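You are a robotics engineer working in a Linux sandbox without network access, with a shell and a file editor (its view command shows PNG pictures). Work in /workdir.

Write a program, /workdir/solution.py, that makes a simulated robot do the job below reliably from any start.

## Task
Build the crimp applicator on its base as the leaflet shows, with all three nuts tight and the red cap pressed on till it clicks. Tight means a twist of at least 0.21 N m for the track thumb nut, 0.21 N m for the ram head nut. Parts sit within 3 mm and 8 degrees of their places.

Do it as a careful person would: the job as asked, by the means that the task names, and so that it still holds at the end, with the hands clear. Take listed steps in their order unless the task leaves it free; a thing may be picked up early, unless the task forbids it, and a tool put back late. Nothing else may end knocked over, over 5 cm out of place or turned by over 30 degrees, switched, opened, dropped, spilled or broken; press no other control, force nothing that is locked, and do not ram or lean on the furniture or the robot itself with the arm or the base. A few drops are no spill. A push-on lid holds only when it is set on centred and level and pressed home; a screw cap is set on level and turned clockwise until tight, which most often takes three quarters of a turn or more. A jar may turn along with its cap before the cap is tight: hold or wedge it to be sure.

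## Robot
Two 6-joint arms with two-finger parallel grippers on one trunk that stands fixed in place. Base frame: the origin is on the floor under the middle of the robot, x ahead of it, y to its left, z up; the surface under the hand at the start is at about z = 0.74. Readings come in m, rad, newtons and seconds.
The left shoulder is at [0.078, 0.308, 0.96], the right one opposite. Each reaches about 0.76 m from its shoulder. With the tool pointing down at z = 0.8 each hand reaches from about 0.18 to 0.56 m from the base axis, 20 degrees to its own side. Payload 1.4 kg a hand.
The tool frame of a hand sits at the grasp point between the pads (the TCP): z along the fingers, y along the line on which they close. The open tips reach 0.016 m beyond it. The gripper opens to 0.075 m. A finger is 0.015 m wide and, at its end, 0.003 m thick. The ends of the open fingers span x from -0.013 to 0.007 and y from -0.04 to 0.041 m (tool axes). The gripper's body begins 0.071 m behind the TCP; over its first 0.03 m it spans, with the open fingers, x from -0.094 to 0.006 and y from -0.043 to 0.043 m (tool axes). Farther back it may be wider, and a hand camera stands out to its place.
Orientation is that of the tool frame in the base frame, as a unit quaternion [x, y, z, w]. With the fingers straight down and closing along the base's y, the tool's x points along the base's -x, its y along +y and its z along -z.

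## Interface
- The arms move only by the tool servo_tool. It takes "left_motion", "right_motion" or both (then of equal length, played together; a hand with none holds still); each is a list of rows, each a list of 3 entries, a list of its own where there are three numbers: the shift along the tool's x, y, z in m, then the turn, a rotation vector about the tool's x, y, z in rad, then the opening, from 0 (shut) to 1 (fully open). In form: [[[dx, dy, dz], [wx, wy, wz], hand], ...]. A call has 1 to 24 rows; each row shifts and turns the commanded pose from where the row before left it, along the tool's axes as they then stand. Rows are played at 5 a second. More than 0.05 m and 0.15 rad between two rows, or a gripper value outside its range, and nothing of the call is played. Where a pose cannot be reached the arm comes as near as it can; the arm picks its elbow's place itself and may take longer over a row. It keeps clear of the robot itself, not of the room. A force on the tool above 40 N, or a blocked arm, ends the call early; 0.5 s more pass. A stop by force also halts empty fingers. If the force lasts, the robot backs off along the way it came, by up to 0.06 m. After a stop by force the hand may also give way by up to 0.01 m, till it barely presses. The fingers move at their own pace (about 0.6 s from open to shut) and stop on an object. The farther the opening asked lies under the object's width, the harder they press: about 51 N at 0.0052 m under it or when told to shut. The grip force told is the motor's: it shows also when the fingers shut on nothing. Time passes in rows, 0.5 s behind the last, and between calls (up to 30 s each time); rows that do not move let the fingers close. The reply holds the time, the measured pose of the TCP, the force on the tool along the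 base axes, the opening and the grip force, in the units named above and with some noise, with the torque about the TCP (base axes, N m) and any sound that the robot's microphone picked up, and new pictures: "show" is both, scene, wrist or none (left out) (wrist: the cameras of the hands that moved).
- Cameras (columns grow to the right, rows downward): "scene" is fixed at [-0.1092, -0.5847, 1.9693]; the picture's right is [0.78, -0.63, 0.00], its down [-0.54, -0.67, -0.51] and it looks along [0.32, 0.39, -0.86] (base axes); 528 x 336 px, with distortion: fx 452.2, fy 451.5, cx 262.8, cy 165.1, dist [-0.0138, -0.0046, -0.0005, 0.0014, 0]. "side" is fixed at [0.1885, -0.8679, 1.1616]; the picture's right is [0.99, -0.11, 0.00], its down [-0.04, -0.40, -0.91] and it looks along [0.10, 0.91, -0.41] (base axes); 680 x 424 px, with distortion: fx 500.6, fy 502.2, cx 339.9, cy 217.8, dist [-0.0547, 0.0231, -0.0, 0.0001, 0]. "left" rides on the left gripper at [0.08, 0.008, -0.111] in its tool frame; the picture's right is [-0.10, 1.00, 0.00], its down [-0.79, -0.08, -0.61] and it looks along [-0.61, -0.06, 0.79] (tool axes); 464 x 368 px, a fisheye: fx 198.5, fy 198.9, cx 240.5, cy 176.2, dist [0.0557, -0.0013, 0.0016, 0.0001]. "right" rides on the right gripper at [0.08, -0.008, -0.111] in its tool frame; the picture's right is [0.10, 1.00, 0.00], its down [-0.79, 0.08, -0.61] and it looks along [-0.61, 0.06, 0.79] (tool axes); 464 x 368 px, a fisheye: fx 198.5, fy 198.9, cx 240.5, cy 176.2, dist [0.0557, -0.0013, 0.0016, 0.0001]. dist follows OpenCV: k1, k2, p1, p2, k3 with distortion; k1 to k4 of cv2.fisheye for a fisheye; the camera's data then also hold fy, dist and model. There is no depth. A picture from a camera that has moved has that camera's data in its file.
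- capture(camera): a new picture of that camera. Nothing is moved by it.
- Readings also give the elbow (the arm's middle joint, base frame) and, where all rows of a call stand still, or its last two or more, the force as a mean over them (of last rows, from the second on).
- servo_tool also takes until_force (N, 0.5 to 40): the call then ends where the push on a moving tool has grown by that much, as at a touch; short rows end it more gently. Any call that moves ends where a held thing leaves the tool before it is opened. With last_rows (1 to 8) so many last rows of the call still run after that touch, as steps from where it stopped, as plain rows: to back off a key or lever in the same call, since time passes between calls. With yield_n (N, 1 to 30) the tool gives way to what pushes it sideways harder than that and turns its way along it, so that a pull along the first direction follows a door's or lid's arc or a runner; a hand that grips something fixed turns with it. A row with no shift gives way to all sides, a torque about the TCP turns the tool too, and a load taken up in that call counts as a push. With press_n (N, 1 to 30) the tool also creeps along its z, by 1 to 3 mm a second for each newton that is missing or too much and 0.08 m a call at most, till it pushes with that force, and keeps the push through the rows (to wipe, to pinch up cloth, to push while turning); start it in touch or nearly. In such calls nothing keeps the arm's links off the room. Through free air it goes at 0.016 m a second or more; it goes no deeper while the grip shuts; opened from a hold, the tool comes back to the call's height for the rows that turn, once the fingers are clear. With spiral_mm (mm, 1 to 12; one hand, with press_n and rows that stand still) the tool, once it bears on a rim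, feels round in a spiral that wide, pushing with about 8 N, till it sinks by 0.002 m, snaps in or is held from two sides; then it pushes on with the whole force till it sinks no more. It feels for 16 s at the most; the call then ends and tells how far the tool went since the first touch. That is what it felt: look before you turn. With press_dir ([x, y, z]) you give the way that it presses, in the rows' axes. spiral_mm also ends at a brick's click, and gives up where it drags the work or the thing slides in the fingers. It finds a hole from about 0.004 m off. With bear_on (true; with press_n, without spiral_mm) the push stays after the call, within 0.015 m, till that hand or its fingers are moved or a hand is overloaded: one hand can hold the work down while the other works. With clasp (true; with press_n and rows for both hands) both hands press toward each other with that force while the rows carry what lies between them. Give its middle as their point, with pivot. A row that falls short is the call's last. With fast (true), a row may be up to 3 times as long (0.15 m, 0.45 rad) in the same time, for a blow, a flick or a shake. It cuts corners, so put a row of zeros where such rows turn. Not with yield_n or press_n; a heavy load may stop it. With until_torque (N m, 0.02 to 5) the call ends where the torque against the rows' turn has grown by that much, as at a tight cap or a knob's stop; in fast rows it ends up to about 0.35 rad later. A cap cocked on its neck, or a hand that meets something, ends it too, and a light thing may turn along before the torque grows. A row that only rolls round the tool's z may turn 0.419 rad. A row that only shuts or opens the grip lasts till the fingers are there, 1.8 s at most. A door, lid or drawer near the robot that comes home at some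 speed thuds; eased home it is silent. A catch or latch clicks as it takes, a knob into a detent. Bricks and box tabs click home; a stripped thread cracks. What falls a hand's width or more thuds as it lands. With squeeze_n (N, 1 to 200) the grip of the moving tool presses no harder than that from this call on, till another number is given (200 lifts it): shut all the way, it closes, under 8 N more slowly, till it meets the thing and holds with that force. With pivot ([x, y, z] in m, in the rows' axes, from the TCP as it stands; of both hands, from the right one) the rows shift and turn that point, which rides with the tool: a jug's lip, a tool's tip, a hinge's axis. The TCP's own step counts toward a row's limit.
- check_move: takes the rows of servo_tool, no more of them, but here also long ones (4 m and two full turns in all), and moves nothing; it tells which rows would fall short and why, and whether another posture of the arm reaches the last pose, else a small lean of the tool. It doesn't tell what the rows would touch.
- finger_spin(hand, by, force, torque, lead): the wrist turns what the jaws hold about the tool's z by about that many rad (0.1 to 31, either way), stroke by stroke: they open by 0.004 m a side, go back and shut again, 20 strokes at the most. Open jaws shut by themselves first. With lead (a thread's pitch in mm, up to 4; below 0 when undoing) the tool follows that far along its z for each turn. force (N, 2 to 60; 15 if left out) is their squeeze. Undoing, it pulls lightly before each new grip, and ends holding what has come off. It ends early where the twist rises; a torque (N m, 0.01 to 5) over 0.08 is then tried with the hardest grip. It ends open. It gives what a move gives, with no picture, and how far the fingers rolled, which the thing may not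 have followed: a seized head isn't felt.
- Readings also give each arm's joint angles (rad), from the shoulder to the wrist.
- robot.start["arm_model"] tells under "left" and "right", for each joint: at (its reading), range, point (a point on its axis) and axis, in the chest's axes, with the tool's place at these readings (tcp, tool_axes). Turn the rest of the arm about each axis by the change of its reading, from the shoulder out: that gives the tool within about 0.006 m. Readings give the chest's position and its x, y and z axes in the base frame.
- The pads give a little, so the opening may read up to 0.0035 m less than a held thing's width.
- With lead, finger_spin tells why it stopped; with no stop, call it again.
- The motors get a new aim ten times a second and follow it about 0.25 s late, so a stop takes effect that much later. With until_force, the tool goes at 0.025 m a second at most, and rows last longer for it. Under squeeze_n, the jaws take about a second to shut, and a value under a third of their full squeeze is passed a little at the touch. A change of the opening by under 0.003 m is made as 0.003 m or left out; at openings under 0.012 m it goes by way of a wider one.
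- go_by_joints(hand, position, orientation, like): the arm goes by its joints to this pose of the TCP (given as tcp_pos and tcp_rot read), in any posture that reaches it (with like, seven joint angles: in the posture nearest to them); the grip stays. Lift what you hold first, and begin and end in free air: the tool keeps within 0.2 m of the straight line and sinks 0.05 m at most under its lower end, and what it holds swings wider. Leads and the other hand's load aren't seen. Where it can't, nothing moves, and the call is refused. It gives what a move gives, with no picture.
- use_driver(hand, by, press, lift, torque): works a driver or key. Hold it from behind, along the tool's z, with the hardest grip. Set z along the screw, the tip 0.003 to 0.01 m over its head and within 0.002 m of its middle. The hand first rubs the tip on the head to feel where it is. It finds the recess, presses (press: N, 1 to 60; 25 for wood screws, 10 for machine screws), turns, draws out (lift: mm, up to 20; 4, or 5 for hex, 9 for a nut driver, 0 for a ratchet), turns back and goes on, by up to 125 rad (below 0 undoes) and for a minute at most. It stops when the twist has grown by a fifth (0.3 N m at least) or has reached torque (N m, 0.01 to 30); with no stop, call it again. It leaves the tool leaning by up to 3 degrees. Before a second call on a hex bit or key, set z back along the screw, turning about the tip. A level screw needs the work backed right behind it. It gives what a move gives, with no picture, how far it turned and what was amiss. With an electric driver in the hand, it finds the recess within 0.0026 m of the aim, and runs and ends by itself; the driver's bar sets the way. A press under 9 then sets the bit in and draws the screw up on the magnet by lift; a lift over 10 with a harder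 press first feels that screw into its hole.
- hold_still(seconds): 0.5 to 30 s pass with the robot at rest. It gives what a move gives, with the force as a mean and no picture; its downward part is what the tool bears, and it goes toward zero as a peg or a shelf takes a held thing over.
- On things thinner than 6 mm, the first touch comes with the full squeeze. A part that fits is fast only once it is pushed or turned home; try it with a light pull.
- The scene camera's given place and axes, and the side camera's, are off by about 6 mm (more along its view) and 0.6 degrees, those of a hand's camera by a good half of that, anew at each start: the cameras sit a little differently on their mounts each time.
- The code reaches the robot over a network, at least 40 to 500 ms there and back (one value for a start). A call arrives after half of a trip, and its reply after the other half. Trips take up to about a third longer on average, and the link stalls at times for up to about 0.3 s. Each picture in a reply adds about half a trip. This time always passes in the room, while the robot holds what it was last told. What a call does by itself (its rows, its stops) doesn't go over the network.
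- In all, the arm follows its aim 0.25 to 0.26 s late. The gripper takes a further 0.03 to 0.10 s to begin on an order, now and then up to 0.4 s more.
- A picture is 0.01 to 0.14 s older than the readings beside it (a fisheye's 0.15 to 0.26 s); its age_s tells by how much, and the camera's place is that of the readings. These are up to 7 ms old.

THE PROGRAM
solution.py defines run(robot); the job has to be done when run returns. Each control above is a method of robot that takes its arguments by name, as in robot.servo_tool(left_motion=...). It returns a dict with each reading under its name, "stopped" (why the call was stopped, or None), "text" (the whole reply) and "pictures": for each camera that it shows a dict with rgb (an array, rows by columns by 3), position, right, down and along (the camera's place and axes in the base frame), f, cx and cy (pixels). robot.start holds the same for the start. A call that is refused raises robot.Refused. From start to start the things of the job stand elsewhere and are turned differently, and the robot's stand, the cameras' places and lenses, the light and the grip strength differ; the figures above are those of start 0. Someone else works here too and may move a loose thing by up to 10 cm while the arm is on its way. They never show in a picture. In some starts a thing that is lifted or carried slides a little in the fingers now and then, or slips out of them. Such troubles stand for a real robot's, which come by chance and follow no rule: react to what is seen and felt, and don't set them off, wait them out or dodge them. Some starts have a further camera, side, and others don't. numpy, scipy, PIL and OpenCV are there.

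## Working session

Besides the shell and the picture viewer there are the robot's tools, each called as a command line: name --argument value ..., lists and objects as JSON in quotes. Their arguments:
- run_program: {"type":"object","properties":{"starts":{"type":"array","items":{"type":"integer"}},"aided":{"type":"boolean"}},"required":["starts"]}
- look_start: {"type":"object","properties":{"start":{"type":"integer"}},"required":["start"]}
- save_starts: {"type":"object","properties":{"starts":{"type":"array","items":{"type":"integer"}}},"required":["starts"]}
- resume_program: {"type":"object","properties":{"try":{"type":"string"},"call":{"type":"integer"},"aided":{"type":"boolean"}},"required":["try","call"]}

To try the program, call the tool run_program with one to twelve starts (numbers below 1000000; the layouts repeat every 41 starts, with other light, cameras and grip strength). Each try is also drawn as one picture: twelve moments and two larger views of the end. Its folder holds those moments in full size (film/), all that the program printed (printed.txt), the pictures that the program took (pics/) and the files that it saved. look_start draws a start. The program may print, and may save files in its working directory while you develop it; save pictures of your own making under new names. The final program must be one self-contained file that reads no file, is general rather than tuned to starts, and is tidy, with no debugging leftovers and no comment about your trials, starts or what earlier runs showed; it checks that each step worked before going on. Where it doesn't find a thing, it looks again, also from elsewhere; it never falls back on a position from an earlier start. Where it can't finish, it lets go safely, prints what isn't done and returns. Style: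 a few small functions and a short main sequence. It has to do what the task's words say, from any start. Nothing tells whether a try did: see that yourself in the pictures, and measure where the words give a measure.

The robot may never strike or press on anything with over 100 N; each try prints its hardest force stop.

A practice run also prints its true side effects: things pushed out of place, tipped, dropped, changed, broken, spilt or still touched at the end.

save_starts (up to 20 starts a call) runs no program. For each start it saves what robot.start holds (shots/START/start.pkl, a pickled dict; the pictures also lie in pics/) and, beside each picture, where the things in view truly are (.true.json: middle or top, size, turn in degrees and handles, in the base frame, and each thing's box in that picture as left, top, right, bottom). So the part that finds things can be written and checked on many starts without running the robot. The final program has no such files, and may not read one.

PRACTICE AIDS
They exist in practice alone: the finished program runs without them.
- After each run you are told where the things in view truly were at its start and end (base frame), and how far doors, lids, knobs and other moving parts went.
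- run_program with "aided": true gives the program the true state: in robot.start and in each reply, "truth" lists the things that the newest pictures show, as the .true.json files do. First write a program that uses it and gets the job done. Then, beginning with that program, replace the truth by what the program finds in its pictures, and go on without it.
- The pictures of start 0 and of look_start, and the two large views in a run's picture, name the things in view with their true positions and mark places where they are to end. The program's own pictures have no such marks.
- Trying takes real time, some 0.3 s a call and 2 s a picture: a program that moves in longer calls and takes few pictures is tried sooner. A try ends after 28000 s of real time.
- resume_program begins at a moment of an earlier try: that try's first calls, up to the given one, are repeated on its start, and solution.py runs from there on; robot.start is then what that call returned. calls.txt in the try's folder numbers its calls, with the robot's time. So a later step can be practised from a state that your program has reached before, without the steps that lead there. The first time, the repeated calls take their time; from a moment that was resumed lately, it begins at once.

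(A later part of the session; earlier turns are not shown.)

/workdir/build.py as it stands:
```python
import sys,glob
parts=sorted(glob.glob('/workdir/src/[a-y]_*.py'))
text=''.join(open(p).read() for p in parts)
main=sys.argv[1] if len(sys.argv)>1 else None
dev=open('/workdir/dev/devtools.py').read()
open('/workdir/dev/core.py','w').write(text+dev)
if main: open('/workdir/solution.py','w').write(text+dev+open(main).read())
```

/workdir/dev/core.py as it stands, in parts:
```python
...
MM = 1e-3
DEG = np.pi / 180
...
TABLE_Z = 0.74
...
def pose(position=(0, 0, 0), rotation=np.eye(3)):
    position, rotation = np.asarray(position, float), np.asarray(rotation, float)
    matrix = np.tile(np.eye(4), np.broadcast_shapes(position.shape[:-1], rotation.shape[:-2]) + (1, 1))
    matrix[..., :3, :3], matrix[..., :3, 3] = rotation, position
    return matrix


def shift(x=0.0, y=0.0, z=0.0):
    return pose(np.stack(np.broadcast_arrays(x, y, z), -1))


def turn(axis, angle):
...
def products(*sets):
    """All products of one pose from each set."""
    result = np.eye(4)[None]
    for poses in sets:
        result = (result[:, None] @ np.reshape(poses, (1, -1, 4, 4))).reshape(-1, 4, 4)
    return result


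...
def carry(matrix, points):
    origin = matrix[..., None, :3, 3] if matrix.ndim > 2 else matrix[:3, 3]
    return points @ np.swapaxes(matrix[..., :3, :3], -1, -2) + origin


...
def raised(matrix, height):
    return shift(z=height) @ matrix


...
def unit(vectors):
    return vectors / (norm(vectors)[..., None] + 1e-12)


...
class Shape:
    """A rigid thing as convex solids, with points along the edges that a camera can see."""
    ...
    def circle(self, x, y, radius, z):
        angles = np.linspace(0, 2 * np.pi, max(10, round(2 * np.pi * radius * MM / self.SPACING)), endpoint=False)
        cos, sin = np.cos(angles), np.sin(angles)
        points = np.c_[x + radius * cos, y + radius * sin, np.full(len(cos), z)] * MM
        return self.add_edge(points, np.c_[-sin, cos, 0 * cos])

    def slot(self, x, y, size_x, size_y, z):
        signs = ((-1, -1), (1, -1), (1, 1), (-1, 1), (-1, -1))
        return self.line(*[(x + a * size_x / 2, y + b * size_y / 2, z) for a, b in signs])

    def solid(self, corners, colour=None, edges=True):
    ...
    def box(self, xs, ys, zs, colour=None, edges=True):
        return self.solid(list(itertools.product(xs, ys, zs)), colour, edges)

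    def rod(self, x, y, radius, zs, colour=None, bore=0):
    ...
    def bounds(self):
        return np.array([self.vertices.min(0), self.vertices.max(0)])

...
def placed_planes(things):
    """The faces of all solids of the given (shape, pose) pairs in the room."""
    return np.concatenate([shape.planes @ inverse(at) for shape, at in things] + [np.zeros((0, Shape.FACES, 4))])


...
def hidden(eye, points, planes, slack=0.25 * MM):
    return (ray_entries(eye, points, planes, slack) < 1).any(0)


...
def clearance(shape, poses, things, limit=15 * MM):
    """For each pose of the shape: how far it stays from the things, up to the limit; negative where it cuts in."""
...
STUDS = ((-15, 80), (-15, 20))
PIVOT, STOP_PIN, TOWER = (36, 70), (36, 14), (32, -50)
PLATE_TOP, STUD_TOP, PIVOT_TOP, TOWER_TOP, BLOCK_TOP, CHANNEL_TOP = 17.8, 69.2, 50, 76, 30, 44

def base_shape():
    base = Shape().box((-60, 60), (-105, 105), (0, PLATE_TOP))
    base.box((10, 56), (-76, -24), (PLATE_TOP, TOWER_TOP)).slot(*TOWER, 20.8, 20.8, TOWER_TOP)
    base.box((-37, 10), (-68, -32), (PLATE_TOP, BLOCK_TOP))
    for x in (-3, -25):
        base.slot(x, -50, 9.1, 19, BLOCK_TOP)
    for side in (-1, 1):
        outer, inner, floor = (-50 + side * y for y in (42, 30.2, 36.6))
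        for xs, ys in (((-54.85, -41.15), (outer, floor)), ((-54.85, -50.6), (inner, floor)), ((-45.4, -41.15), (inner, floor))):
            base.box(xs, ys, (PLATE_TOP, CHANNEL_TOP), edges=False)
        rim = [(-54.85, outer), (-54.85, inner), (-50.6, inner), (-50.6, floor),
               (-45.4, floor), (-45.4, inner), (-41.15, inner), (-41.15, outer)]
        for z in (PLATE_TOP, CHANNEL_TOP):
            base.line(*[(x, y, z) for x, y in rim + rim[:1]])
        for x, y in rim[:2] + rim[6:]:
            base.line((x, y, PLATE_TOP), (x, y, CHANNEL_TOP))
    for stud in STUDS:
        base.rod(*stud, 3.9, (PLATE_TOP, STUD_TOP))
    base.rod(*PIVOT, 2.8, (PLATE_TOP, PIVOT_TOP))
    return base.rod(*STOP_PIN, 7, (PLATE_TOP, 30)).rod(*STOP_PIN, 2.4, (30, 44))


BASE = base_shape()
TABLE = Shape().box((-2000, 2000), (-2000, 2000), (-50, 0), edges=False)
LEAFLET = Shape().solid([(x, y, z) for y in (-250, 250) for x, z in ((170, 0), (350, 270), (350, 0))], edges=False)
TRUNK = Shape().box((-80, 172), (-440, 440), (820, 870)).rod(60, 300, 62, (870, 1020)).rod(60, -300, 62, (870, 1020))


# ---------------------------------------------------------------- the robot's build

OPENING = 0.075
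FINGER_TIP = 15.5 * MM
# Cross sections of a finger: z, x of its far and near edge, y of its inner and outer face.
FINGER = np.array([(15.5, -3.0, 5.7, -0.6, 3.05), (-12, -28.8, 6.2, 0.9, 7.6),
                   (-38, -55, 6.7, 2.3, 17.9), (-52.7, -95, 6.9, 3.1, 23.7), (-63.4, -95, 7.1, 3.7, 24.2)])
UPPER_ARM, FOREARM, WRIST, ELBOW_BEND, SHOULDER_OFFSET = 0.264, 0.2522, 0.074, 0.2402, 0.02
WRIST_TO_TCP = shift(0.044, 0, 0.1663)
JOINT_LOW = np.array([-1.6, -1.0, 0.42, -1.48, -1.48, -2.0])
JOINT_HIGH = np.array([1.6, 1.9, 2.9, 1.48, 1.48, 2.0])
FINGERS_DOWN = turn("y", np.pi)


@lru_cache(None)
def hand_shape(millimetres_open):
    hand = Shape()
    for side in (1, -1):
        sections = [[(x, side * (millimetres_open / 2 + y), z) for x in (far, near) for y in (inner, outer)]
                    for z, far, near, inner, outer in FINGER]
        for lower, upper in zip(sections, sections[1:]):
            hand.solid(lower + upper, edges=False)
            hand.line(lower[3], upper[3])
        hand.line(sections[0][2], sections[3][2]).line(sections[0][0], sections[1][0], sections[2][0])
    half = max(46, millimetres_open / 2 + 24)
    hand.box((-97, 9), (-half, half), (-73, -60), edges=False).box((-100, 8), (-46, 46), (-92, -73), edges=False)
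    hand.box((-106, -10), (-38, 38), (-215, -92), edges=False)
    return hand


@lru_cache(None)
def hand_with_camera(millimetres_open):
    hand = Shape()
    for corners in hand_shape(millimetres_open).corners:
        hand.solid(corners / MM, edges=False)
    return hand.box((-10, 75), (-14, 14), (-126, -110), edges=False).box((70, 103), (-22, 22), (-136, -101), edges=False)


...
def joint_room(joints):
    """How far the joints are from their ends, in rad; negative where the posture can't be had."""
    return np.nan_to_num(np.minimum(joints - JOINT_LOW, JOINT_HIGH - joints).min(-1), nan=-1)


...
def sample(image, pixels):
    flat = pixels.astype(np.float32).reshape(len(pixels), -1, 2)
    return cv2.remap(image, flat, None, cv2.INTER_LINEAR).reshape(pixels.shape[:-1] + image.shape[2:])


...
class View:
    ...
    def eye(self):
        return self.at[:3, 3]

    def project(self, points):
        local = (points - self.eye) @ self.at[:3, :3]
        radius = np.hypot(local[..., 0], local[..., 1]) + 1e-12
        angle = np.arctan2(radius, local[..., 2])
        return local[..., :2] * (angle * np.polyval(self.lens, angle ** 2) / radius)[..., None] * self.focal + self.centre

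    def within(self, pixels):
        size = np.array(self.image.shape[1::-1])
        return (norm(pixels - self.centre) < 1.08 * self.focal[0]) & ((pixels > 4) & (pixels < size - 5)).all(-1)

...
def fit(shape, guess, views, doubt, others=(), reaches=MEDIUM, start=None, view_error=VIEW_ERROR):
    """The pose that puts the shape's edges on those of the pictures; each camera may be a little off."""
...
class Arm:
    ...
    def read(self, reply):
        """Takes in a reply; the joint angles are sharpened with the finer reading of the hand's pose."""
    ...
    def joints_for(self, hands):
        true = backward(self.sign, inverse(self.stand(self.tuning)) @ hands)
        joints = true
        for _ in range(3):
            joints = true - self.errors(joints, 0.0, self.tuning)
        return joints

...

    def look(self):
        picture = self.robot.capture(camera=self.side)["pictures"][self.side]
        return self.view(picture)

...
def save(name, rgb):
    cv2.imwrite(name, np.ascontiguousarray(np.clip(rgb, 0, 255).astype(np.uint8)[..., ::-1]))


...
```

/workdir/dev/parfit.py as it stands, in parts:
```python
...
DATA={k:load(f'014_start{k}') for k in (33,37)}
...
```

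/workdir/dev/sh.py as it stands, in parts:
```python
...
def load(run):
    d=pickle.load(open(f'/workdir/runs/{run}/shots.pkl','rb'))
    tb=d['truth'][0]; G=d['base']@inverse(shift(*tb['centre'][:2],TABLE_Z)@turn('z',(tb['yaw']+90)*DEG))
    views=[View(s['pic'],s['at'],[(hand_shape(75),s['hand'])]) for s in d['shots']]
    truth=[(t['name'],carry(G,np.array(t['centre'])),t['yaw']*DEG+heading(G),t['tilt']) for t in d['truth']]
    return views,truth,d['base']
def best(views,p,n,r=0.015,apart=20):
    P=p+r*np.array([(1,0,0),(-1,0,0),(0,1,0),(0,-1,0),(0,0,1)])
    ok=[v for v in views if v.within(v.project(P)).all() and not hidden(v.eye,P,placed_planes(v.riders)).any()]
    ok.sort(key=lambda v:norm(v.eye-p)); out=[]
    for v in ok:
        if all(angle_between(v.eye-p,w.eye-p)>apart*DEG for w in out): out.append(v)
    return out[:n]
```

View /workdir/v/a.png

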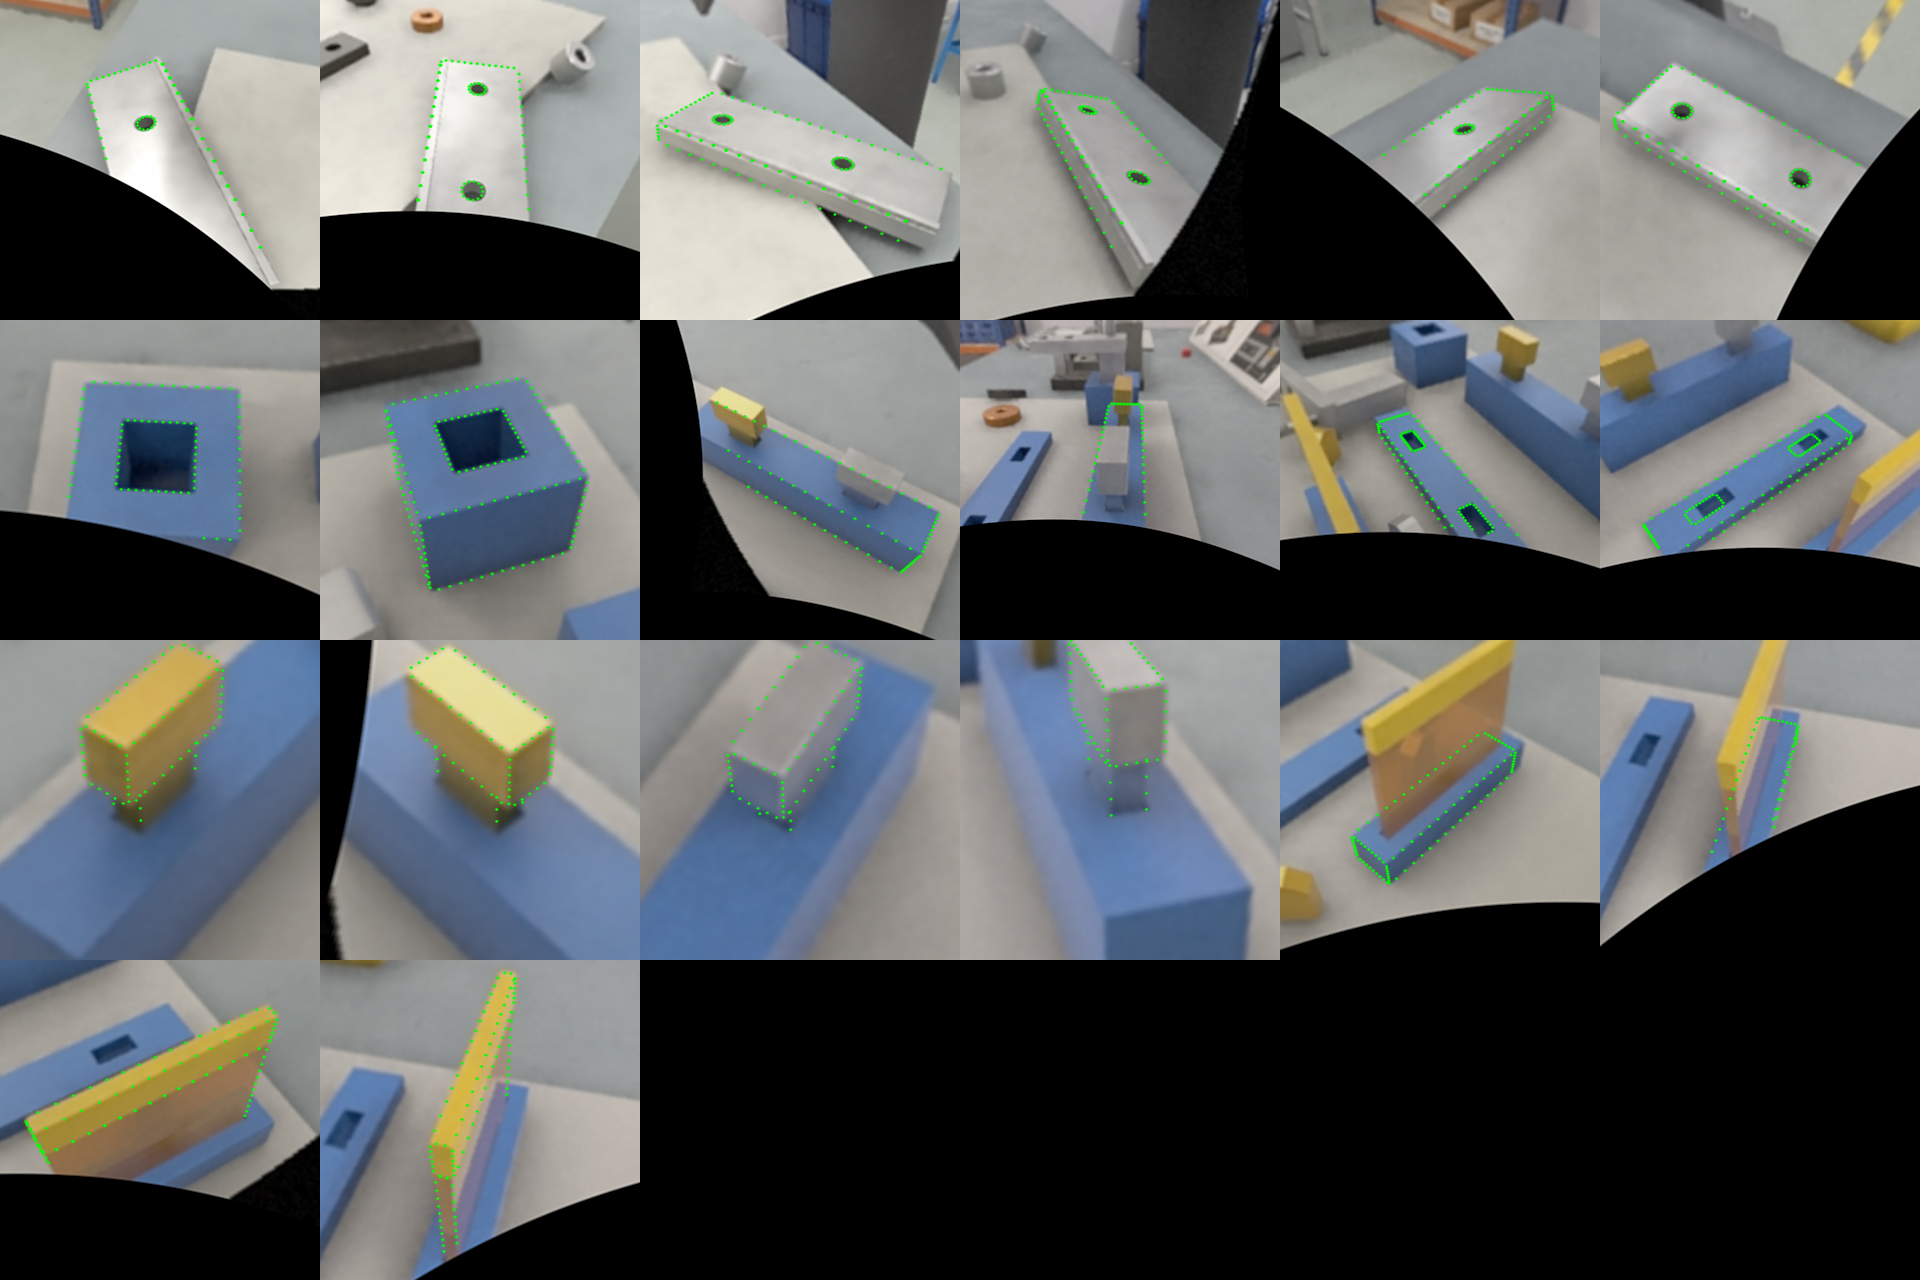

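```bash
cd /workdir/dev; cat > pf5.py <<'E'
from pf1 import *
B=lambda k:DATA[k][2]
out=[]
for k in (33,37):
    xs=np.arange(0.19,-0.29,-0.001); ys=np.arange(0.52,-0.52,-0.001)
    pts=carry(B(k),np.stack(np.broadcast_arrays(xs[:,None],ys,0.009),-1).reshape(-1,3))
    st=[]
    for v in DATA[k][0][::2]:
        px=v.project(pts); ok=v.within(px)&(unit(v.eye-pts)[:,2]>0.5); ok[ok]=~hidden(v.eye,pts[ok],placed_planes(v.riders),-0.003)
        im=sample(v.image,px.reshape(len(xs),-1,2)); im[~ok.reshape(len(xs),-1)]=np.nan; st.append(im.astype(np.float16))
    import warnings; warnings.simplefilter('ignore')
    im=np.nan_to_num(np.nanmedian(np.array(st,np.float32),0)).astype(np.uint8)
    for x in range(-250,200,50): cv2.putText(im,str(x),(0,190-x),0,0.35,(255,0,0)); im[190-x,::6]=(255,0,0)
    for y in range(-500,501,50): cv2.putText(im,str(y),(520-y,10),0,0.35,(255,0,0)); im[::6,520-y]=(255,0,0)
    out.append(im)
save('/workdir/v/a.png',cv2.resize(np.vstack(out),None,fx=1.5,fy=1.5))
E
python pf5.py
```

```text
(no output)
```

View /workdir/v/a.png

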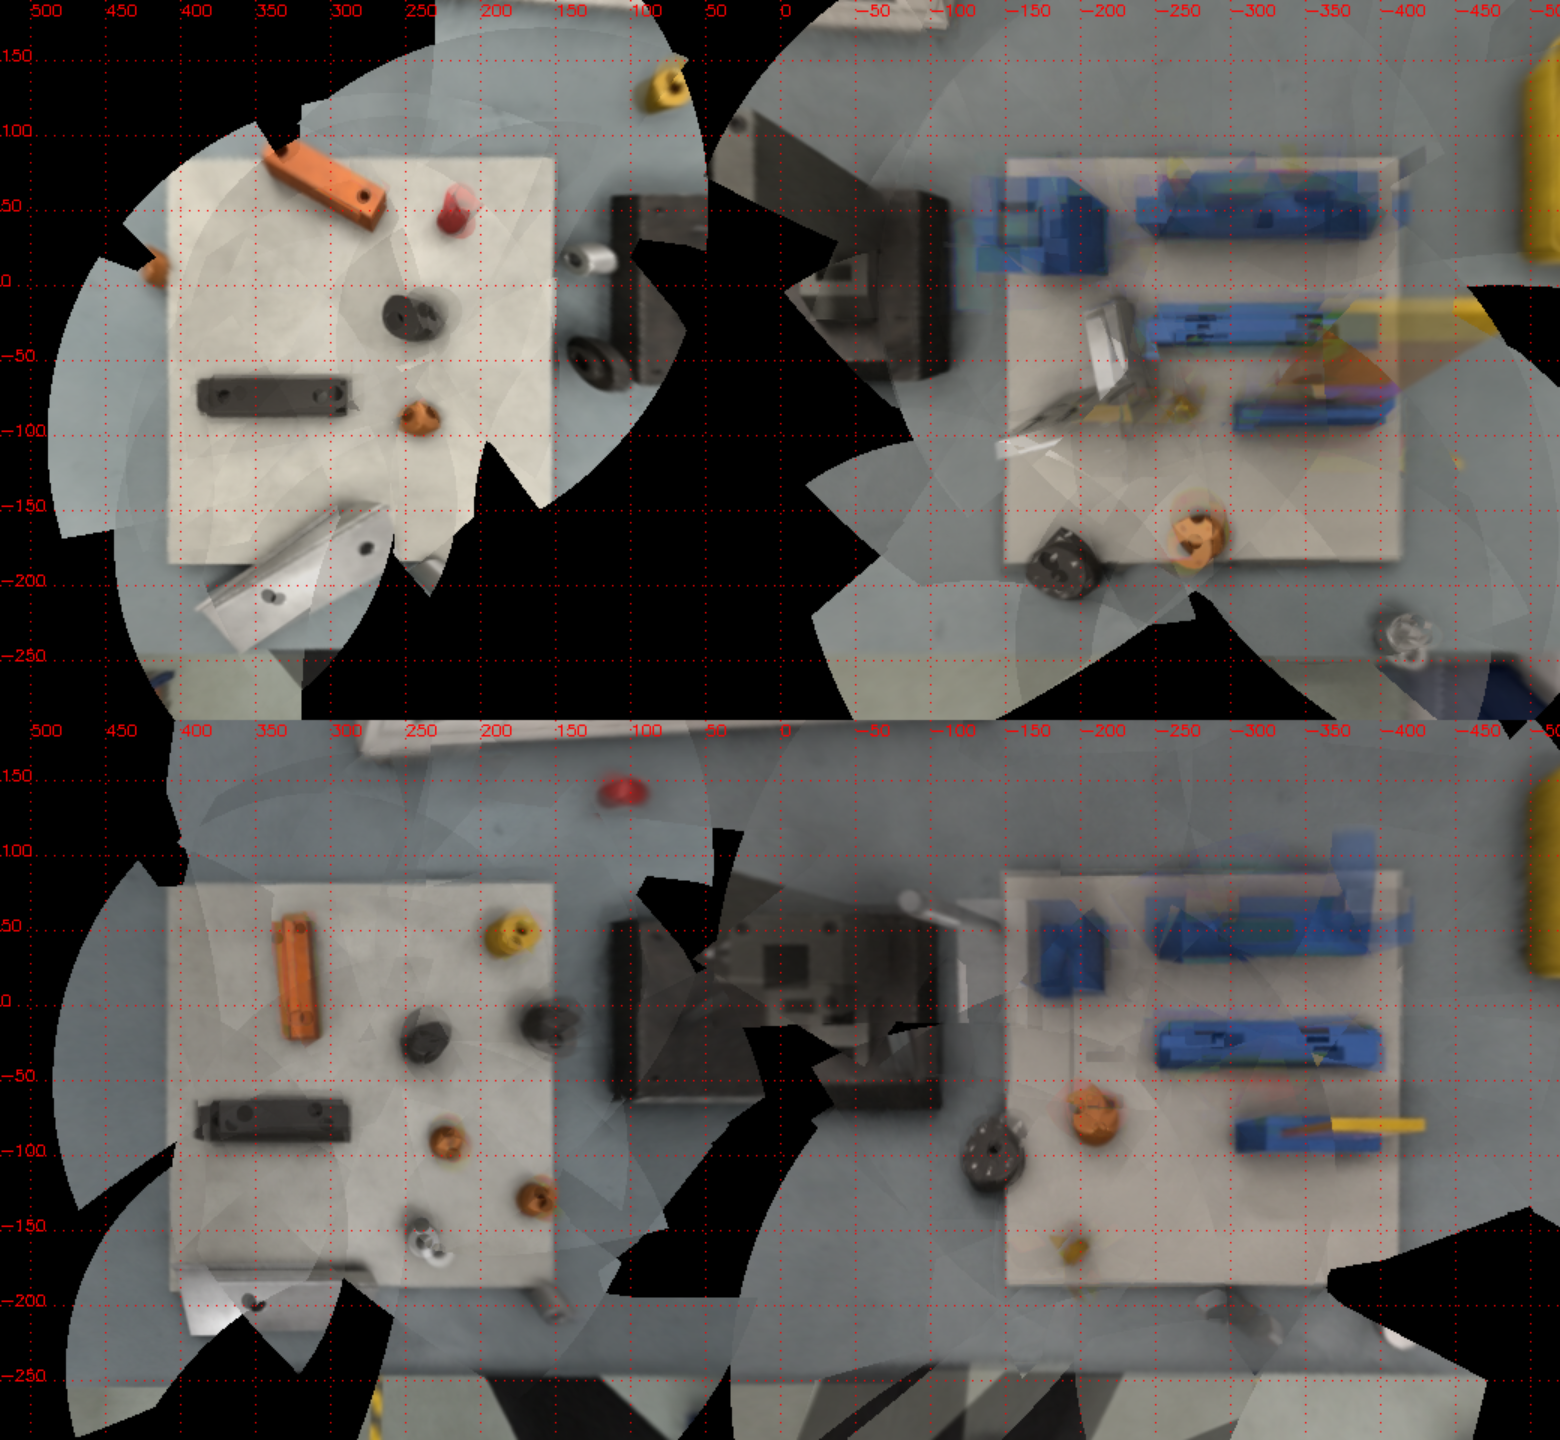

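```bash
cd /workdir; head -5 runs/014_start37/calls.txt; tail -2 runs/014_start37/calls.txt; ls runs/014_start37 runs/014_start37/pics | head -20; python - <<'E'
import pickle
d=pickle.load(open('v/leaf.pkl','rb')); print(type(d), d.keys() if isinstance(d,dict) else len(d))
E
ls runs/00[1-5]*/ | head -60
```

```text
1 0.9 s go_by_joints
2 4.4 s servo_tool
3 5.4 s go_by_joints
4 7.7 s servo_tool
5 11.3 s servo_tool
181 425.5 s capture
182 430.2 s servo_tool
runs/014_start37:
calls.txt
film
film.png
log.txt
pics
printed.txt
shots.pkl
solution.py

runs/014_start37/pics:
000_left.json
000_left.png
000_right.json
000_right.png
000_scene.json
000_scene.png
000_side.json
000_side.png
008_left.json
<class 'list'> 15
runs/004_start0/:
calls.txt
film
film.png
pics
printed.txt
solution.py

runs/005_start0/:
calls.txt
film
film.png
log.pkl
pics
printed.txt
solution.py
```

```bash
cd /workdir; python - <<'E'
import pickle,numpy as np
d=pickle.load(open('v/leaf.pkl','rb'))
x=d[0]; print(type(x), getattr(x,'shape',None), [ (type(y),getattr(y,'shape',None)) for y in x] if isinstance(x,(tuple,list)) else '')
E
ls -la runs pics | head -50; ls runs/*/pics | wc -l; df -h /workdir | tail -1
```

```text
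<class 'numpy.ndarray'> (1060, 1450, 3) 
pics:
total 8
drwxr-xr-x 2 agent agent 4096 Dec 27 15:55 .
drwxr-xr-x 9 agent agent 4096 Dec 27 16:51 ..

runs:
total 56
drwxr-xr-x 14 agent agent 4096 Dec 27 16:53 .
drwxr-xr-x  9 agent agent 4096 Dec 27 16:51 ..
drwxr-xr-x  4 agent agent 4096 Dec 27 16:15 004_start0
drwxr-xr-x  4 agent agent 4096 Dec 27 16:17 005_start0
drwxr-xr-x  4 agent agent 4096 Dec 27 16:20 006_start4
drwxr-xr-x  4 agent agent 4096 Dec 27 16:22 007_start0
drwxr-xr-x  4 agent agent 4096 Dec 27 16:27 008_start41
drwxr-xr-x  4 agent agent 4096 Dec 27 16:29 009_start41
drwxr-xr-x  4 agent agent 4096 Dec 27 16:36 010_start11
drwxr-xr-x  4 agent agent 4096 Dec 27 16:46 011_start33
drwxr-xr-x  4 agent agent 4096 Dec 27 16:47 012_start33
drwxr-xr-x  4 agent agent 4096 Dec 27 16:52 013_start33
drwxr-xr-x  4 agent agent 4096 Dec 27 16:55 014_start33
drwxr-xr-x  4 agent agent 4096 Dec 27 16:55 014_start37
1009
/dev/vda        252G  2.1G   80G   3% /
```

```bash
cd /workdir; python - <<'E'
import pickle,numpy as np,cv2
d=pickle.load(open('v/leaf.pkl','rb'))
d=[np.nan_to_num(x.astype(np.float32)) for x in d]
sc=[cv2.Laplacian(cv2.GaussianBlur(x.mean(2),(0,0),2),-1)[600:1000].std() for x in d]
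print(np.round(sc,2))
o=np.argsort(sc)[::-1]
im=d[o[0]]
cv2.imwrite('v/a.png',np.clip(im,0,255).astype(np.uint8)[...,::-1])
E
```

```text
[1.04 1.27 1.03 1.14 1.56 0.96 1.3  1.47 0.91 1.06 1.3  1.12 1.22 1.42
 1.15]
```

View /workdir/v/a.png

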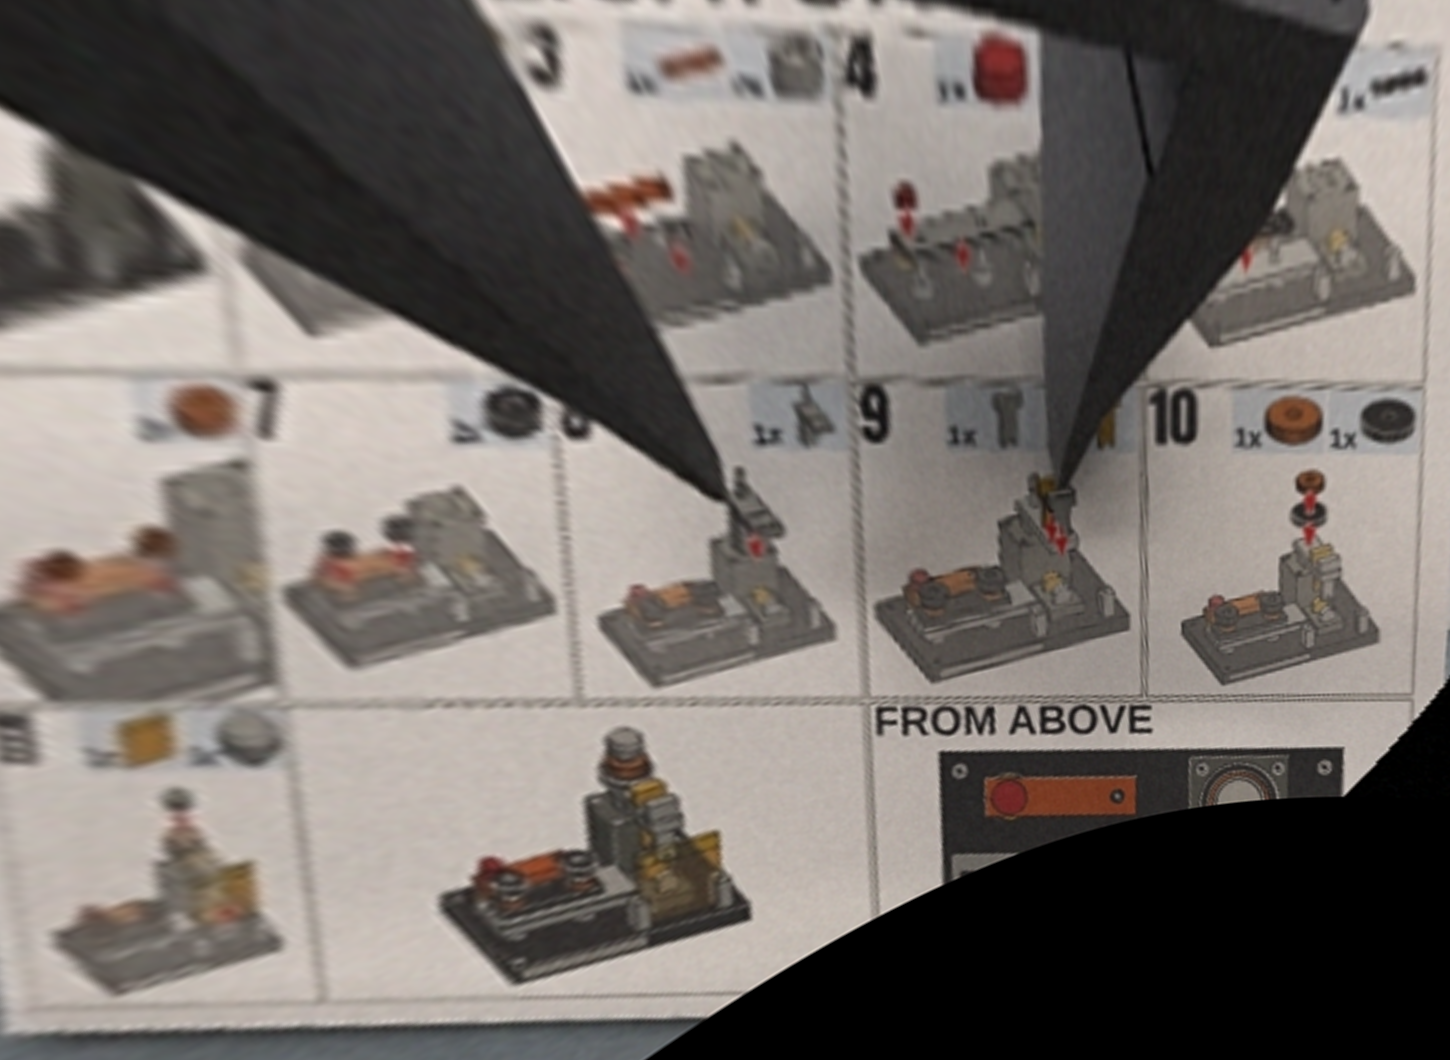

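```bash
cd /workdir; python - <<'E'
s=open('src/b_models.py').read()
s=s[:s.index('BASE = base_shape()')]
s=s.replace('''def base_shape():
    base = Shape().box((-60, 60), (-105, 105), (0, PLATE_TOP))
    base.box((10, 56), (-76, -24), (PLATE_TOP, TOWER_TOP)).slot(*TOWER, 20.8, 20.8, TOWER_TOP)
    base.box((-37, 10), (-68, -32), (PLATE_TOP, BLOCK_TOP))''','''def base_shape():
    base = Shape().box((-60, 60), (-105, 105), (0, PLATE_TOP))
    base.box((10, 56), (-76, -24), (PLATE_TOP, TOWER_TOP)).slot(*TOWER, 20.8, 20.8, TOWER_TOP)
    base.box((-37, 10), (-68, -32), (PLATE_TOP, BLOCK_TOP))''')
s+='''BASE = base_shape()
TABLE = Shape().box((-2000, 2000), (-2000, 2000), (-50, 0), edges=False)
LEAFLET = Shape().solid([(x, y, z) for y in (-250, 270) for x, z in ((170, 0), (350, 270), (350, 0))], edges=False)
TRUNK = Shape().box((-80, 172), (-440, 440), (820, 870)).rod(60, 300, 62, (870, 1020)).rod(60, -300, 62, (870, 1020))
BOARD_TOP = 8
# The boards have their origins in their middles; these are their usual places beside the base.
LEFT_BOARD, LEFT_PLACE = Shape().box((-135, 135), (-130, 130), (0, BOARD_TOP)), shift(-0.05, 0.28)
RIGHT_BOARD, RIGHT_PLACE = Shape().box((-135, 135), (-132.5, 132.5), (0, BOARD_TOP)), shift(-0.05, -0.2825)
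HOLDERS = (Shape().box((55, 101), (64.5, 110.5), (8, 44), "blue").box((80, 104), (-107.5, 32.5), (8, 42), "blue")
           .box((8, 32), (-101.5, 26.5), (8, 18), "blue").box((-48, -28), (-106.5, -18.5), (8, 24), "blue"))

ROUND, HALVES = turn("z", np.arange(24) * 15 * DEG), turn("z", [0, np.pi])
UPRIGHT, OVER, ON_SIDE, ON_FACE = np.eye(4), turn("y", np.pi), turn("x", np.pi / 2), turn("y", np.pi / 2)


@dataclass(eq=False)
class Kind:
    """A sort of part: z is up when it sits in its place, and 0 at its underside."""
    name: str
    shape: Shape
    alike: np.ndarray  # the poses in which it looks and works as it does unturned
    rests: tuple       # the ways in which it lies still on a table
    pinches: tuple     # where fingers take it: point, closing axis, width

    @property
    def is_round(self):
        return len(self.alike) >= len(ROUND)


def either_way_up(alike, height):
    return products(alike, [UPRIGHT, shift(z=height * MM) @ OVER])


def ring(name, radius, height, colour, rests=(UPRIGHT,)):
    shape = Shape().rod(0, 0, radius, (0.5, height - 0.5), colour, 4.2)
    return Kind(name, shape, either_way_up(ROUND, height), rests, [((0, 0, height / 2), "y", 2 * radius)])


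def dial(name, radius, colour):
    shape = Shape().rod(0, 0, radius, (0.9, 9.2), colour, 4.1)
    return Kind(name, shape, ROUND, (UPRIGHT,), [((0, 0, 5), "y", 2 * radius)])


def nut(name, height, colour, bores):
    shape = Shape().rod(0, 0, 8.5, (0.4, 6.2), colour).rod(0, 0, 14, (6.2, height), colour)
    for z in bores:
        shape.circle(0, 0, 4.2, z)
    return Kind(name, shape, ROUND, (UPRIGHT, OVER, ON_FACE), [((0, 0, 10.5), "y", 28)])


def bar(name, xs, ys, height, colour, holes, alike):
    shape = Shape().box(xs, ys, (0.15, height - 0.15), colour)
    for (y, radius), z in itertools.product(holes, (0.15, height - 0.15)):
        shape.circle(0, y, radius, z)
    pinches = [((sum(xs) / 2, sum(ys) / 2 + y, height / 2), "x", xs[1] - xs[0]) for y in (0, -12, 12)]
    return Kind(name, shape, alike, (UPRIGHT,), pinches)


def anvil(name, colour):
    profile = ((-9, 0.9), (9, 0.9), (-9, 20.7), (9, 20.7), (-1.6, 25.8), (1.6, 25.8))
    shape = Shape().solid([(x, y, z) for x in (-4, 4) for y, z in profile], colour)
    return Kind(name, shape, HALVES, (UPRIGHT, ON_FACE, ON_SIDE), [((0, 0, 19), "x", 8), ((0, 0, 17), "y", 18)])


def crimper(name, colour):
    shape = Shape().box((-4.9, 4.9), (-12.9, 12.9), (44.2, 57.8), colour).box((-3.1, 3.1), (-8, 8), (0.5, 44.2), colour)
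    return Kind(name, shape, HALVES, (ON_FACE,), [((0, 0, 51), "x", 10), ((0, 0, 51), "y", 26)])


def ram():
    shape = Shape().box((-10, 10), (-10, 10), (1.5, 58), "silver").box((-66, 12), (-13.9, 13.9), (58.2, 67.8), "silver")
    shape.rod(0, 0, 3.7, (67.8, 99), "silver")
    for x, z in itertools.product((-35, -57), (58.2, 67.8)):
        shape.slot(x, 0, 7, 17, z)
    pinches = [((0, 0, 63), "y", 28), ((-12, 0, 63), "y", 28), ((0, 0, 80), "x", 7.5), ((0, 0, 36), "x", 20)]
    return Kind("ram", shape, UPRIGHT[None], (turn("x", 94 * DEG), turn("x", -94 * DEG)), pinches)


def guard():
    shape = Shape().box((-2.5, 2.5), (-35.9, 35.9), (58.2, 69.9), "gold").box((-2.1, 2.1), (-35.8, 35.8), (0, 58.2))
    return Kind("guard", shape, HALVES, (ON_FACE,), [((0, y, 63), "x", 5) for y in (0, -12, 12)])


BUSH, WASHER = ring("pivot bush", 12.3, 12, "gold", (UPRIGHT, ON_FACE)), ring("drag washer", 10.9, 8, "orange", (UPRIGHT, ON_FACE))
SPACER = ring("track spacer", 9.9, 16, "silver", (UPRIGHT, ON_FACE))
WIRE_ANVIL, INSULATION_ANVIL = anvil("wire anvil", "gold"), anvil("insulation anvil", "silver")
WIRE_CRIMPER, INSULATION_CRIMPER = crimper("wire crimper", "gold"), crimper("insulation crimper", "silver")
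WIRE_DIAL, INSULATION_DIAL = dial("wire dial", 20.85, "black"), dial("insulation dial", 16.4, "orange")
THUMB_NUT, HEAD_NUT = nut("thumb nut", 14.7, "black", (0.4, 14.7)), nut("head nut", 15.4, "silver", (0.4,))
LEVER = bar("feed lever", (-10, 10), (-38.2, 40.2), 10, "orange", ((28.2, 4.4), (-28.2, 3.36)), either_way_up(UPRIGHT, 10))
TRACK = bar("feed track", (-20, 22), (-72, 50.3), 10, "silver", ((30, 4.3), (-30, 4.3)), UPRIGHT[None])
GUIDE = bar("strip guide", (-12, 12), (-46, 46), 8, "black", ((30, 4.4), (-30, 4.4)), either_way_up(HALVES, 8))
CAP = Kind("red cap", Shape().rod(0, 0, 8.9, (0.3, 12.8), "red"), ROUND, (UPRIGHT, ON_FACE), [((0, 0, 7), "y", 18)])
RAM, GUARD = ram(), guard()


@dataclass(eq=False)
class Step:
    """A line of the leaflet: the part, its place on the base, and its underside's height on meeting pin or slot."""
    kind: Kind
    place: tuple
    entry: float

    @property
    def seat(self):
        return shift(*np.array(self.place) * MM)


def on_studs(kind, height):
    return [Step(kind, (*stud, height), STUD_TOP) for stud in STUDS]


STEPS = [Step(BUSH, (*PIVOT, 18), PIVOT_TOP),
         Step(WIRE_ANVIL, (-3, -50, 18), BLOCK_TOP), Step(INSULATION_ANVIL, (-25, -50, 18), BLOCK_TOP),
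         Step(LEVER, (36, 42, 30), PIVOT_TOP), *on_studs(SPACER, 18),
         Step(CAP, (*PIVOT, 40), PIVOT_TOP), Step(TRACK, (-15, 50, 34), STUD_TOP),
         Step(GUIDE, (-15, 50, 44), STUD_TOP), *on_studs(WASHER, 52), *on_studs(THUMB_NUT, 60),
         Step(RAM, (*TOWER, 18), TOWER_TOP),
         Step(WIRE_CRIMPER, (-3, -50, 42), 86), Step(INSULATION_CRIMPER, (-25, -50, 42), 86),
         Step(WIRE_DIAL, (*TOWER, 86), 118), Step(INSULATION_DIAL, (*TOWER, 96), 118),
         Step(GUARD, (-48, -50, 18), CHANNEL_TOP), Step(HEAD_NUT, (*TOWER, 106), 118)]
'''
open('src/b_models.py','w').write(s)
E
cat > src/g_bench.py <<'E'


# ---------------------------------------------------------------- what is known of the bench

@dataclass(eq=False)
class Part:
    kind: Kind
    at: np.ndarray = None       # where it lies loose
    in_hand: np.ndarray = None  # where it is in the hand that holds it
    width: float = 0.0          # the width by which it is held

    @property
    def shape(self):
        return self.kind.shape

    @property
    def centre(self):
        return carry(self.at, self.shape.bounds.mean(0))


class Bench:
    def __init__(self, arms, base):
        self.arms, self.base, self.first_base = arms, base, base
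        self.boards = [base @ LEFT_PLACE, base @ RIGHT_PLACE]
        self.loose, self.seated = [], {}

    def floor(self):
        return [(TABLE, shift(z=TABLE_Z)), (LEFT_BOARD, self.boards[0]), (RIGHT_BOARD, self.boards[1])]

    def applicator(self):
        return [(BASE, self.base)] + [(step.kind.shape, self.base @ seat) for step, seat in self.seated.items()]

    def things(self, without=None):
        """Everything that stands on the table and the boards."""
        fixed = [(TRUNK, np.eye(4)), (LEAFLET, self.first_base), (HOLDERS, self.boards[1])]
        return fixed + self.applicator() + [(part.shape, part.at) for part in self.loose if part is not without]

    def other(self, arm):
        return self.arms[arm is self.arms[0]]

    def obstacles(self, arm, without=None):
        return self.floor() + self.things(without) + self.other(arm).body()
E
cat > src/i_planning.py <<'E'


# ---------------------------------------------------------------- choosing grasps

TILTS = np.arange(48) * 7.5 * DEG
DEPTHS, DEPTH_COSTS = np.array([1.5, 3.5, 6.0]) * MM, np.array([1.6, 0.5, 0.0])
BACK_OFF = np.array([0, 8, 18, 32]) * MM


@lru_cache(None)
def grasps(kind):
    """The hand's poses on a part, their widths and costs; grasps that differ only in tilt follow each other."""
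    hands, widths, costs = [], [], []
    for number, (point, axis, width) in enumerate(kind.pinches):
        sides = [0] if len(kind.alike) > 1 and kind is not LEVER else [0, np.pi]
        for side, (depth, cost) in itertools.product(sides, zip(DEPTHS, DEPTH_COSTS)):
            frame = pose(np.array(point) * MM) @ turn("z", side + {"x": np.pi / 2, "y": 0}[axis]) @ FINGERS_DOWN
            poses = frame @ turn("y", TILTS) @ shift(z=depth - FINGER_TIP)
            cuts = clearance(hand_with_camera(round(width) + 8), poses, [(kind.shape, np.eye(4))]) < 2.4 * MM
            hands.append(poses)
            widths.append(np.full(len(poses), width * MM))
            costs.append(np.where(cuts, np.inf, cost + 0.2 * number))
    return np.vstack(hands), np.concatenate(widths), np.concatenate(costs)


def posture_costs(arm, hands):
    """How awkward it is for the arm to hold its hand like this; inf where it can't."""
    costs = np.full(len(hands), np.inf)
    some = np.flatnonzero(hands[:, 2, 2] < -0.2)
    if len(some):
        joints = arm.joints_for(hands[some])
        room = np.minimum(joint_room(joints), joint_room(arm.joints_for(raised(hands[some], 0.03))) + 0.03)
        lean = np.arccos(np.clip(-hands[some, 2, 2], -1, 1))
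        costs[some] = np.where(room > 0.02, 0.08 / np.maximum(room, 0.02) + (lean / (35 * DEG)) ** 2, np.inf)
    return costs


def squeeze_costs(hands, width, floor, things, lift):
    """How cramped it is for the hand to come and go there; inf where it does not fit."""
    shape = hand_with_camera(round(width / MM))
    costs = np.where(carry(hands, shape.vertices)[..., 2].min(1) > TABLE_Z + 0.7 * MM, 0.0, np.inf)
    some = np.flatnonzero(np.isfinite(costs))
    over = clearance(shape, hands[some], floor[1:], 4 * MM)
    costs[some] = np.where(over > 0.7 * MM, 0.0, np.inf)
    beside = np.full(len(hands), 9 * MM)
    for moved in [hands @ shift(z=-way) for way in BACK_OFF] + [raised(hands, lift * share) for share in (0.3, 1)]:
        some = np.flatnonzero(np.isfinite(costs) & (beside > -1.5 * MM))
        beside[some] = np.minimum(beside[some], clearance(shape, moved[some], things, 9 * MM))
    return np.where(beside > -1.5 * MM, costs + ((9 * MM - beside) / (4 * MM)) ** 2.5, np.inf)


def hold_costs(arm, kind, at, floor, things, slack, lift, wanted=True):
    """For each grasp and each of the part's like poses: the cost of holding it there."""
    holds, widths, own = grasps(kind)
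    hands = at @ kind.alike @ holds[:, None]
    costs = np.full(hands.shape[:2], np.inf)
    usable = np.isfinite(own) & wanted
    costs[usable] = posture_costs(arm, hands[usable].reshape(-1, 4, 4)).reshape(-1, len(kind.alike))
    for width in np.unique(widths):
        some = np.isfinite(costs) & (widths == width)[:, None]
        costs[some] += squeeze_costs(hands[some], width + slack, floor, things, lift)
    return costs
E
python - <<'E'
s=open('/workdir/src/e_arm.py').read()
s=s.replace('''    def look(self):''','''    def body(self):
        """The hand and what it holds, as things in the room."""
        things = [(hand_with_camera(round(self.width / MM)), self.hand)]
        return things + [(self.load.shape, self.hand @ self.load.in_hand)] if self.load else things

    def look(self):''')
open('/workdir/src/e_arm.py','w').write(s)
E
python build.py; cat > dev/t6.py <<'E'
from core import *
start=pickle.load(open('/workdir/shots/37/start.pkl','rb'))
class R: pass
R.start=start
arms=[Arm(R,'left'),Arm(R,'right')]
def table(bx,by):
    bench=Bench(arms,shift(bx,by,TABLE_Z)); row=[]
    for step in STEPS:
        holds,w,own=grasps(step.kind); best=[]
        for arm in arms:
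            c=hold_costs(arm,step.kind,bench.base@step.seat,bench.floor(),bench.things(),5*MM,(step.entry-step.place[2]+10)*MM)
            c=c.min(1)+own; g=c.argmin(); best.append((c[g],arm.side[0],g))
        c,s,g=min(best); row.append('%4.1f%s%d/%+3.0f'%(c,s,g//144,((g%48*7.5+180)%360-180)) if np.isfinite(c) else '    --    ')
        bench.seated[step]=step.seat
    return row
t=time.time()
P=[(0.40,0.02),(0.43,0.02),(0.46,0.02),(0.485,0.02),(0.485,-0.08),(0.485,0.125),(0.535,0.02),(0.585,0.02)]
rows=[table(*p) for p in P]
print(' '*18,*['%-12s'%str(p) for p in P])
for i,s in enumerate(STEPS): print('%-18s'%s.kind.name,*['%-13s'%r[i] for r in rows])
print(time.time()-t)
E
cd dev; python t6.py
```

```text
                   (0.4, 0.02)  (0.43, 0.02) (0.46, 0.02) (0.485, 0.02) (0.485, -0.08) (0.485, 0.125) (0.535, 0.02) (0.585, 0.02)
pivot bush          2.9l0/ +0     3.0l0/ +0     3.0l0/ +0     3.0l0/ +0     4.5l0/+22     3.0l0/ +0     4.0l0/+15     6.5l0/+150  
wire anvil          9.9r1/-38     9.9r1/-38     9.9r1/-38     9.9r1/-38     9.9r1/-38     9.9l1/-38     9.9r1/-38    10.0r1/-38   
insulation anvil    2.5r0/ +0     2.5r0/ +0     2.5r0/ +0     2.6r0/ +0     2.5r0/ +0     2.5l0/ +0     3.7r0/-15     4.1r0/+15   
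feed lever          0.2l0/+172    0.2l0/+172    0.3l0/+172    0.4l1/-15     0.6r0/-22     0.2l1/ -8     1.3l0/+22        --       
track spacer        1.8l0/ +0     1.8l0/ +0     1.8l0/ +0     1.9l0/-180    1.9l0/ +0     1.8l0/-180    1.9l0/ +0     2.6l0/ +8   
track spacer        1.8l0/ +0     1.8l0/ +0     1.9l0/ +0     1.9l0/ +0     1.9r0/-180    1.8l0/ +0     2.1l0/ +0     3.3l0/+22   
red cap             2.4l0/ +0     2.4l0/ +0     2.5l0/ +0     2.6l0/ +0     3.5r0/+15     2.4l0/ +0     3.3l0/+15     5.4l0/-30   
feed track          0.1l1/ +0     0.2l1/ +0     0.2l1/ -8     0.2l1/ -8     0.2r0/ -8     0.2l1/ +0     0.4l1/-15     0.9l0/+22   
strip guide         4.9l0/ +0     4.9l0/ +0     5.0l0/-180    5.0l0/-180    5.4r1/ +0     4.9l0/ +0     6.2l1/-180    6.6l1/-165  
drag washer         4.9l0/ +0     4.9l0/ +0     4.9l0/ +0     5.0l0/ +0     5.2l0/ +0     4.9l0/ +0     5.1l0/ +0     6.3l0/+15   
drag washer         4.9l0/ +0     5.0l0/ +0     5.0l0/ +0     5.0l0/ +0     5.0r0/ +0     4.9l0/ +0     5.8l0/-172    7.0l0/+22   
thumb nut           0.7l0/ +0     0.7l0/ +0     0.8l0/ +0     0.8l0/ +0     1.1l0/ +0     0.8l0/ +0     1.0l0/ +0     1.5l0/-22   
thumb nut           0.8l0/ +0     0.8l0/ +0     0.8l0/ +0     0.9l0/ +0     0.8r0/ +0     0.8l0/ +0     1.4l0/ +8     1.8l0/-30   
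ram                 0.7r4/ -8     0.8r4/-15     1.0r4/-15     1.3r4/-22     0.8r5/ +8     1.1l5/-15     1.8r5/+30    10.0r0/-38   
wire crimper        2.5r0/ +0     2.6r0/ +0     3.0r0/ -8     3.6r0/-15     2.6r0/ +0     3.0l0/ -8     4.3r0/+22     5.1r0/+38   
insulation crimper  2.8r0/ +0     2.8r0/ +0     3.0r0/ +0     3.4r0/ -8     2.8r0/ +0     2.9l0/ +0     4.1r1/-15     4.3r0/+22   
wire dial           0.3r0/ -8     0.4r0/ -8     0.7r0/-15     0.9r0/-22     0.4r0/ -8     0.7l0/-15     1.3r0/-30     2.0r0/-38   
insulation dial     3.4r0/ +0     3.5r0/ +0     4.0r0/ +8     5.2r0/+15     3.6r0/ +0     3.9l0/ +8     5.8r0/+30     8.4r0/-38   
guard               2.1r1/ -8     2.1r1/ -8     2.1r1/ -8     2.1r1/ -8     2.1r1/ -8     2.1l1/ -8     2.3r1/-15     2.9r1/-30   
head nut            0.9r0/ +0     1.0r0/ +8     1.3r0/+15     1.9r0/-22     1.1r0/ +8     1.2l0/+15     2.5r0/+30     3.3r0/-38   
183.96637272834778
```

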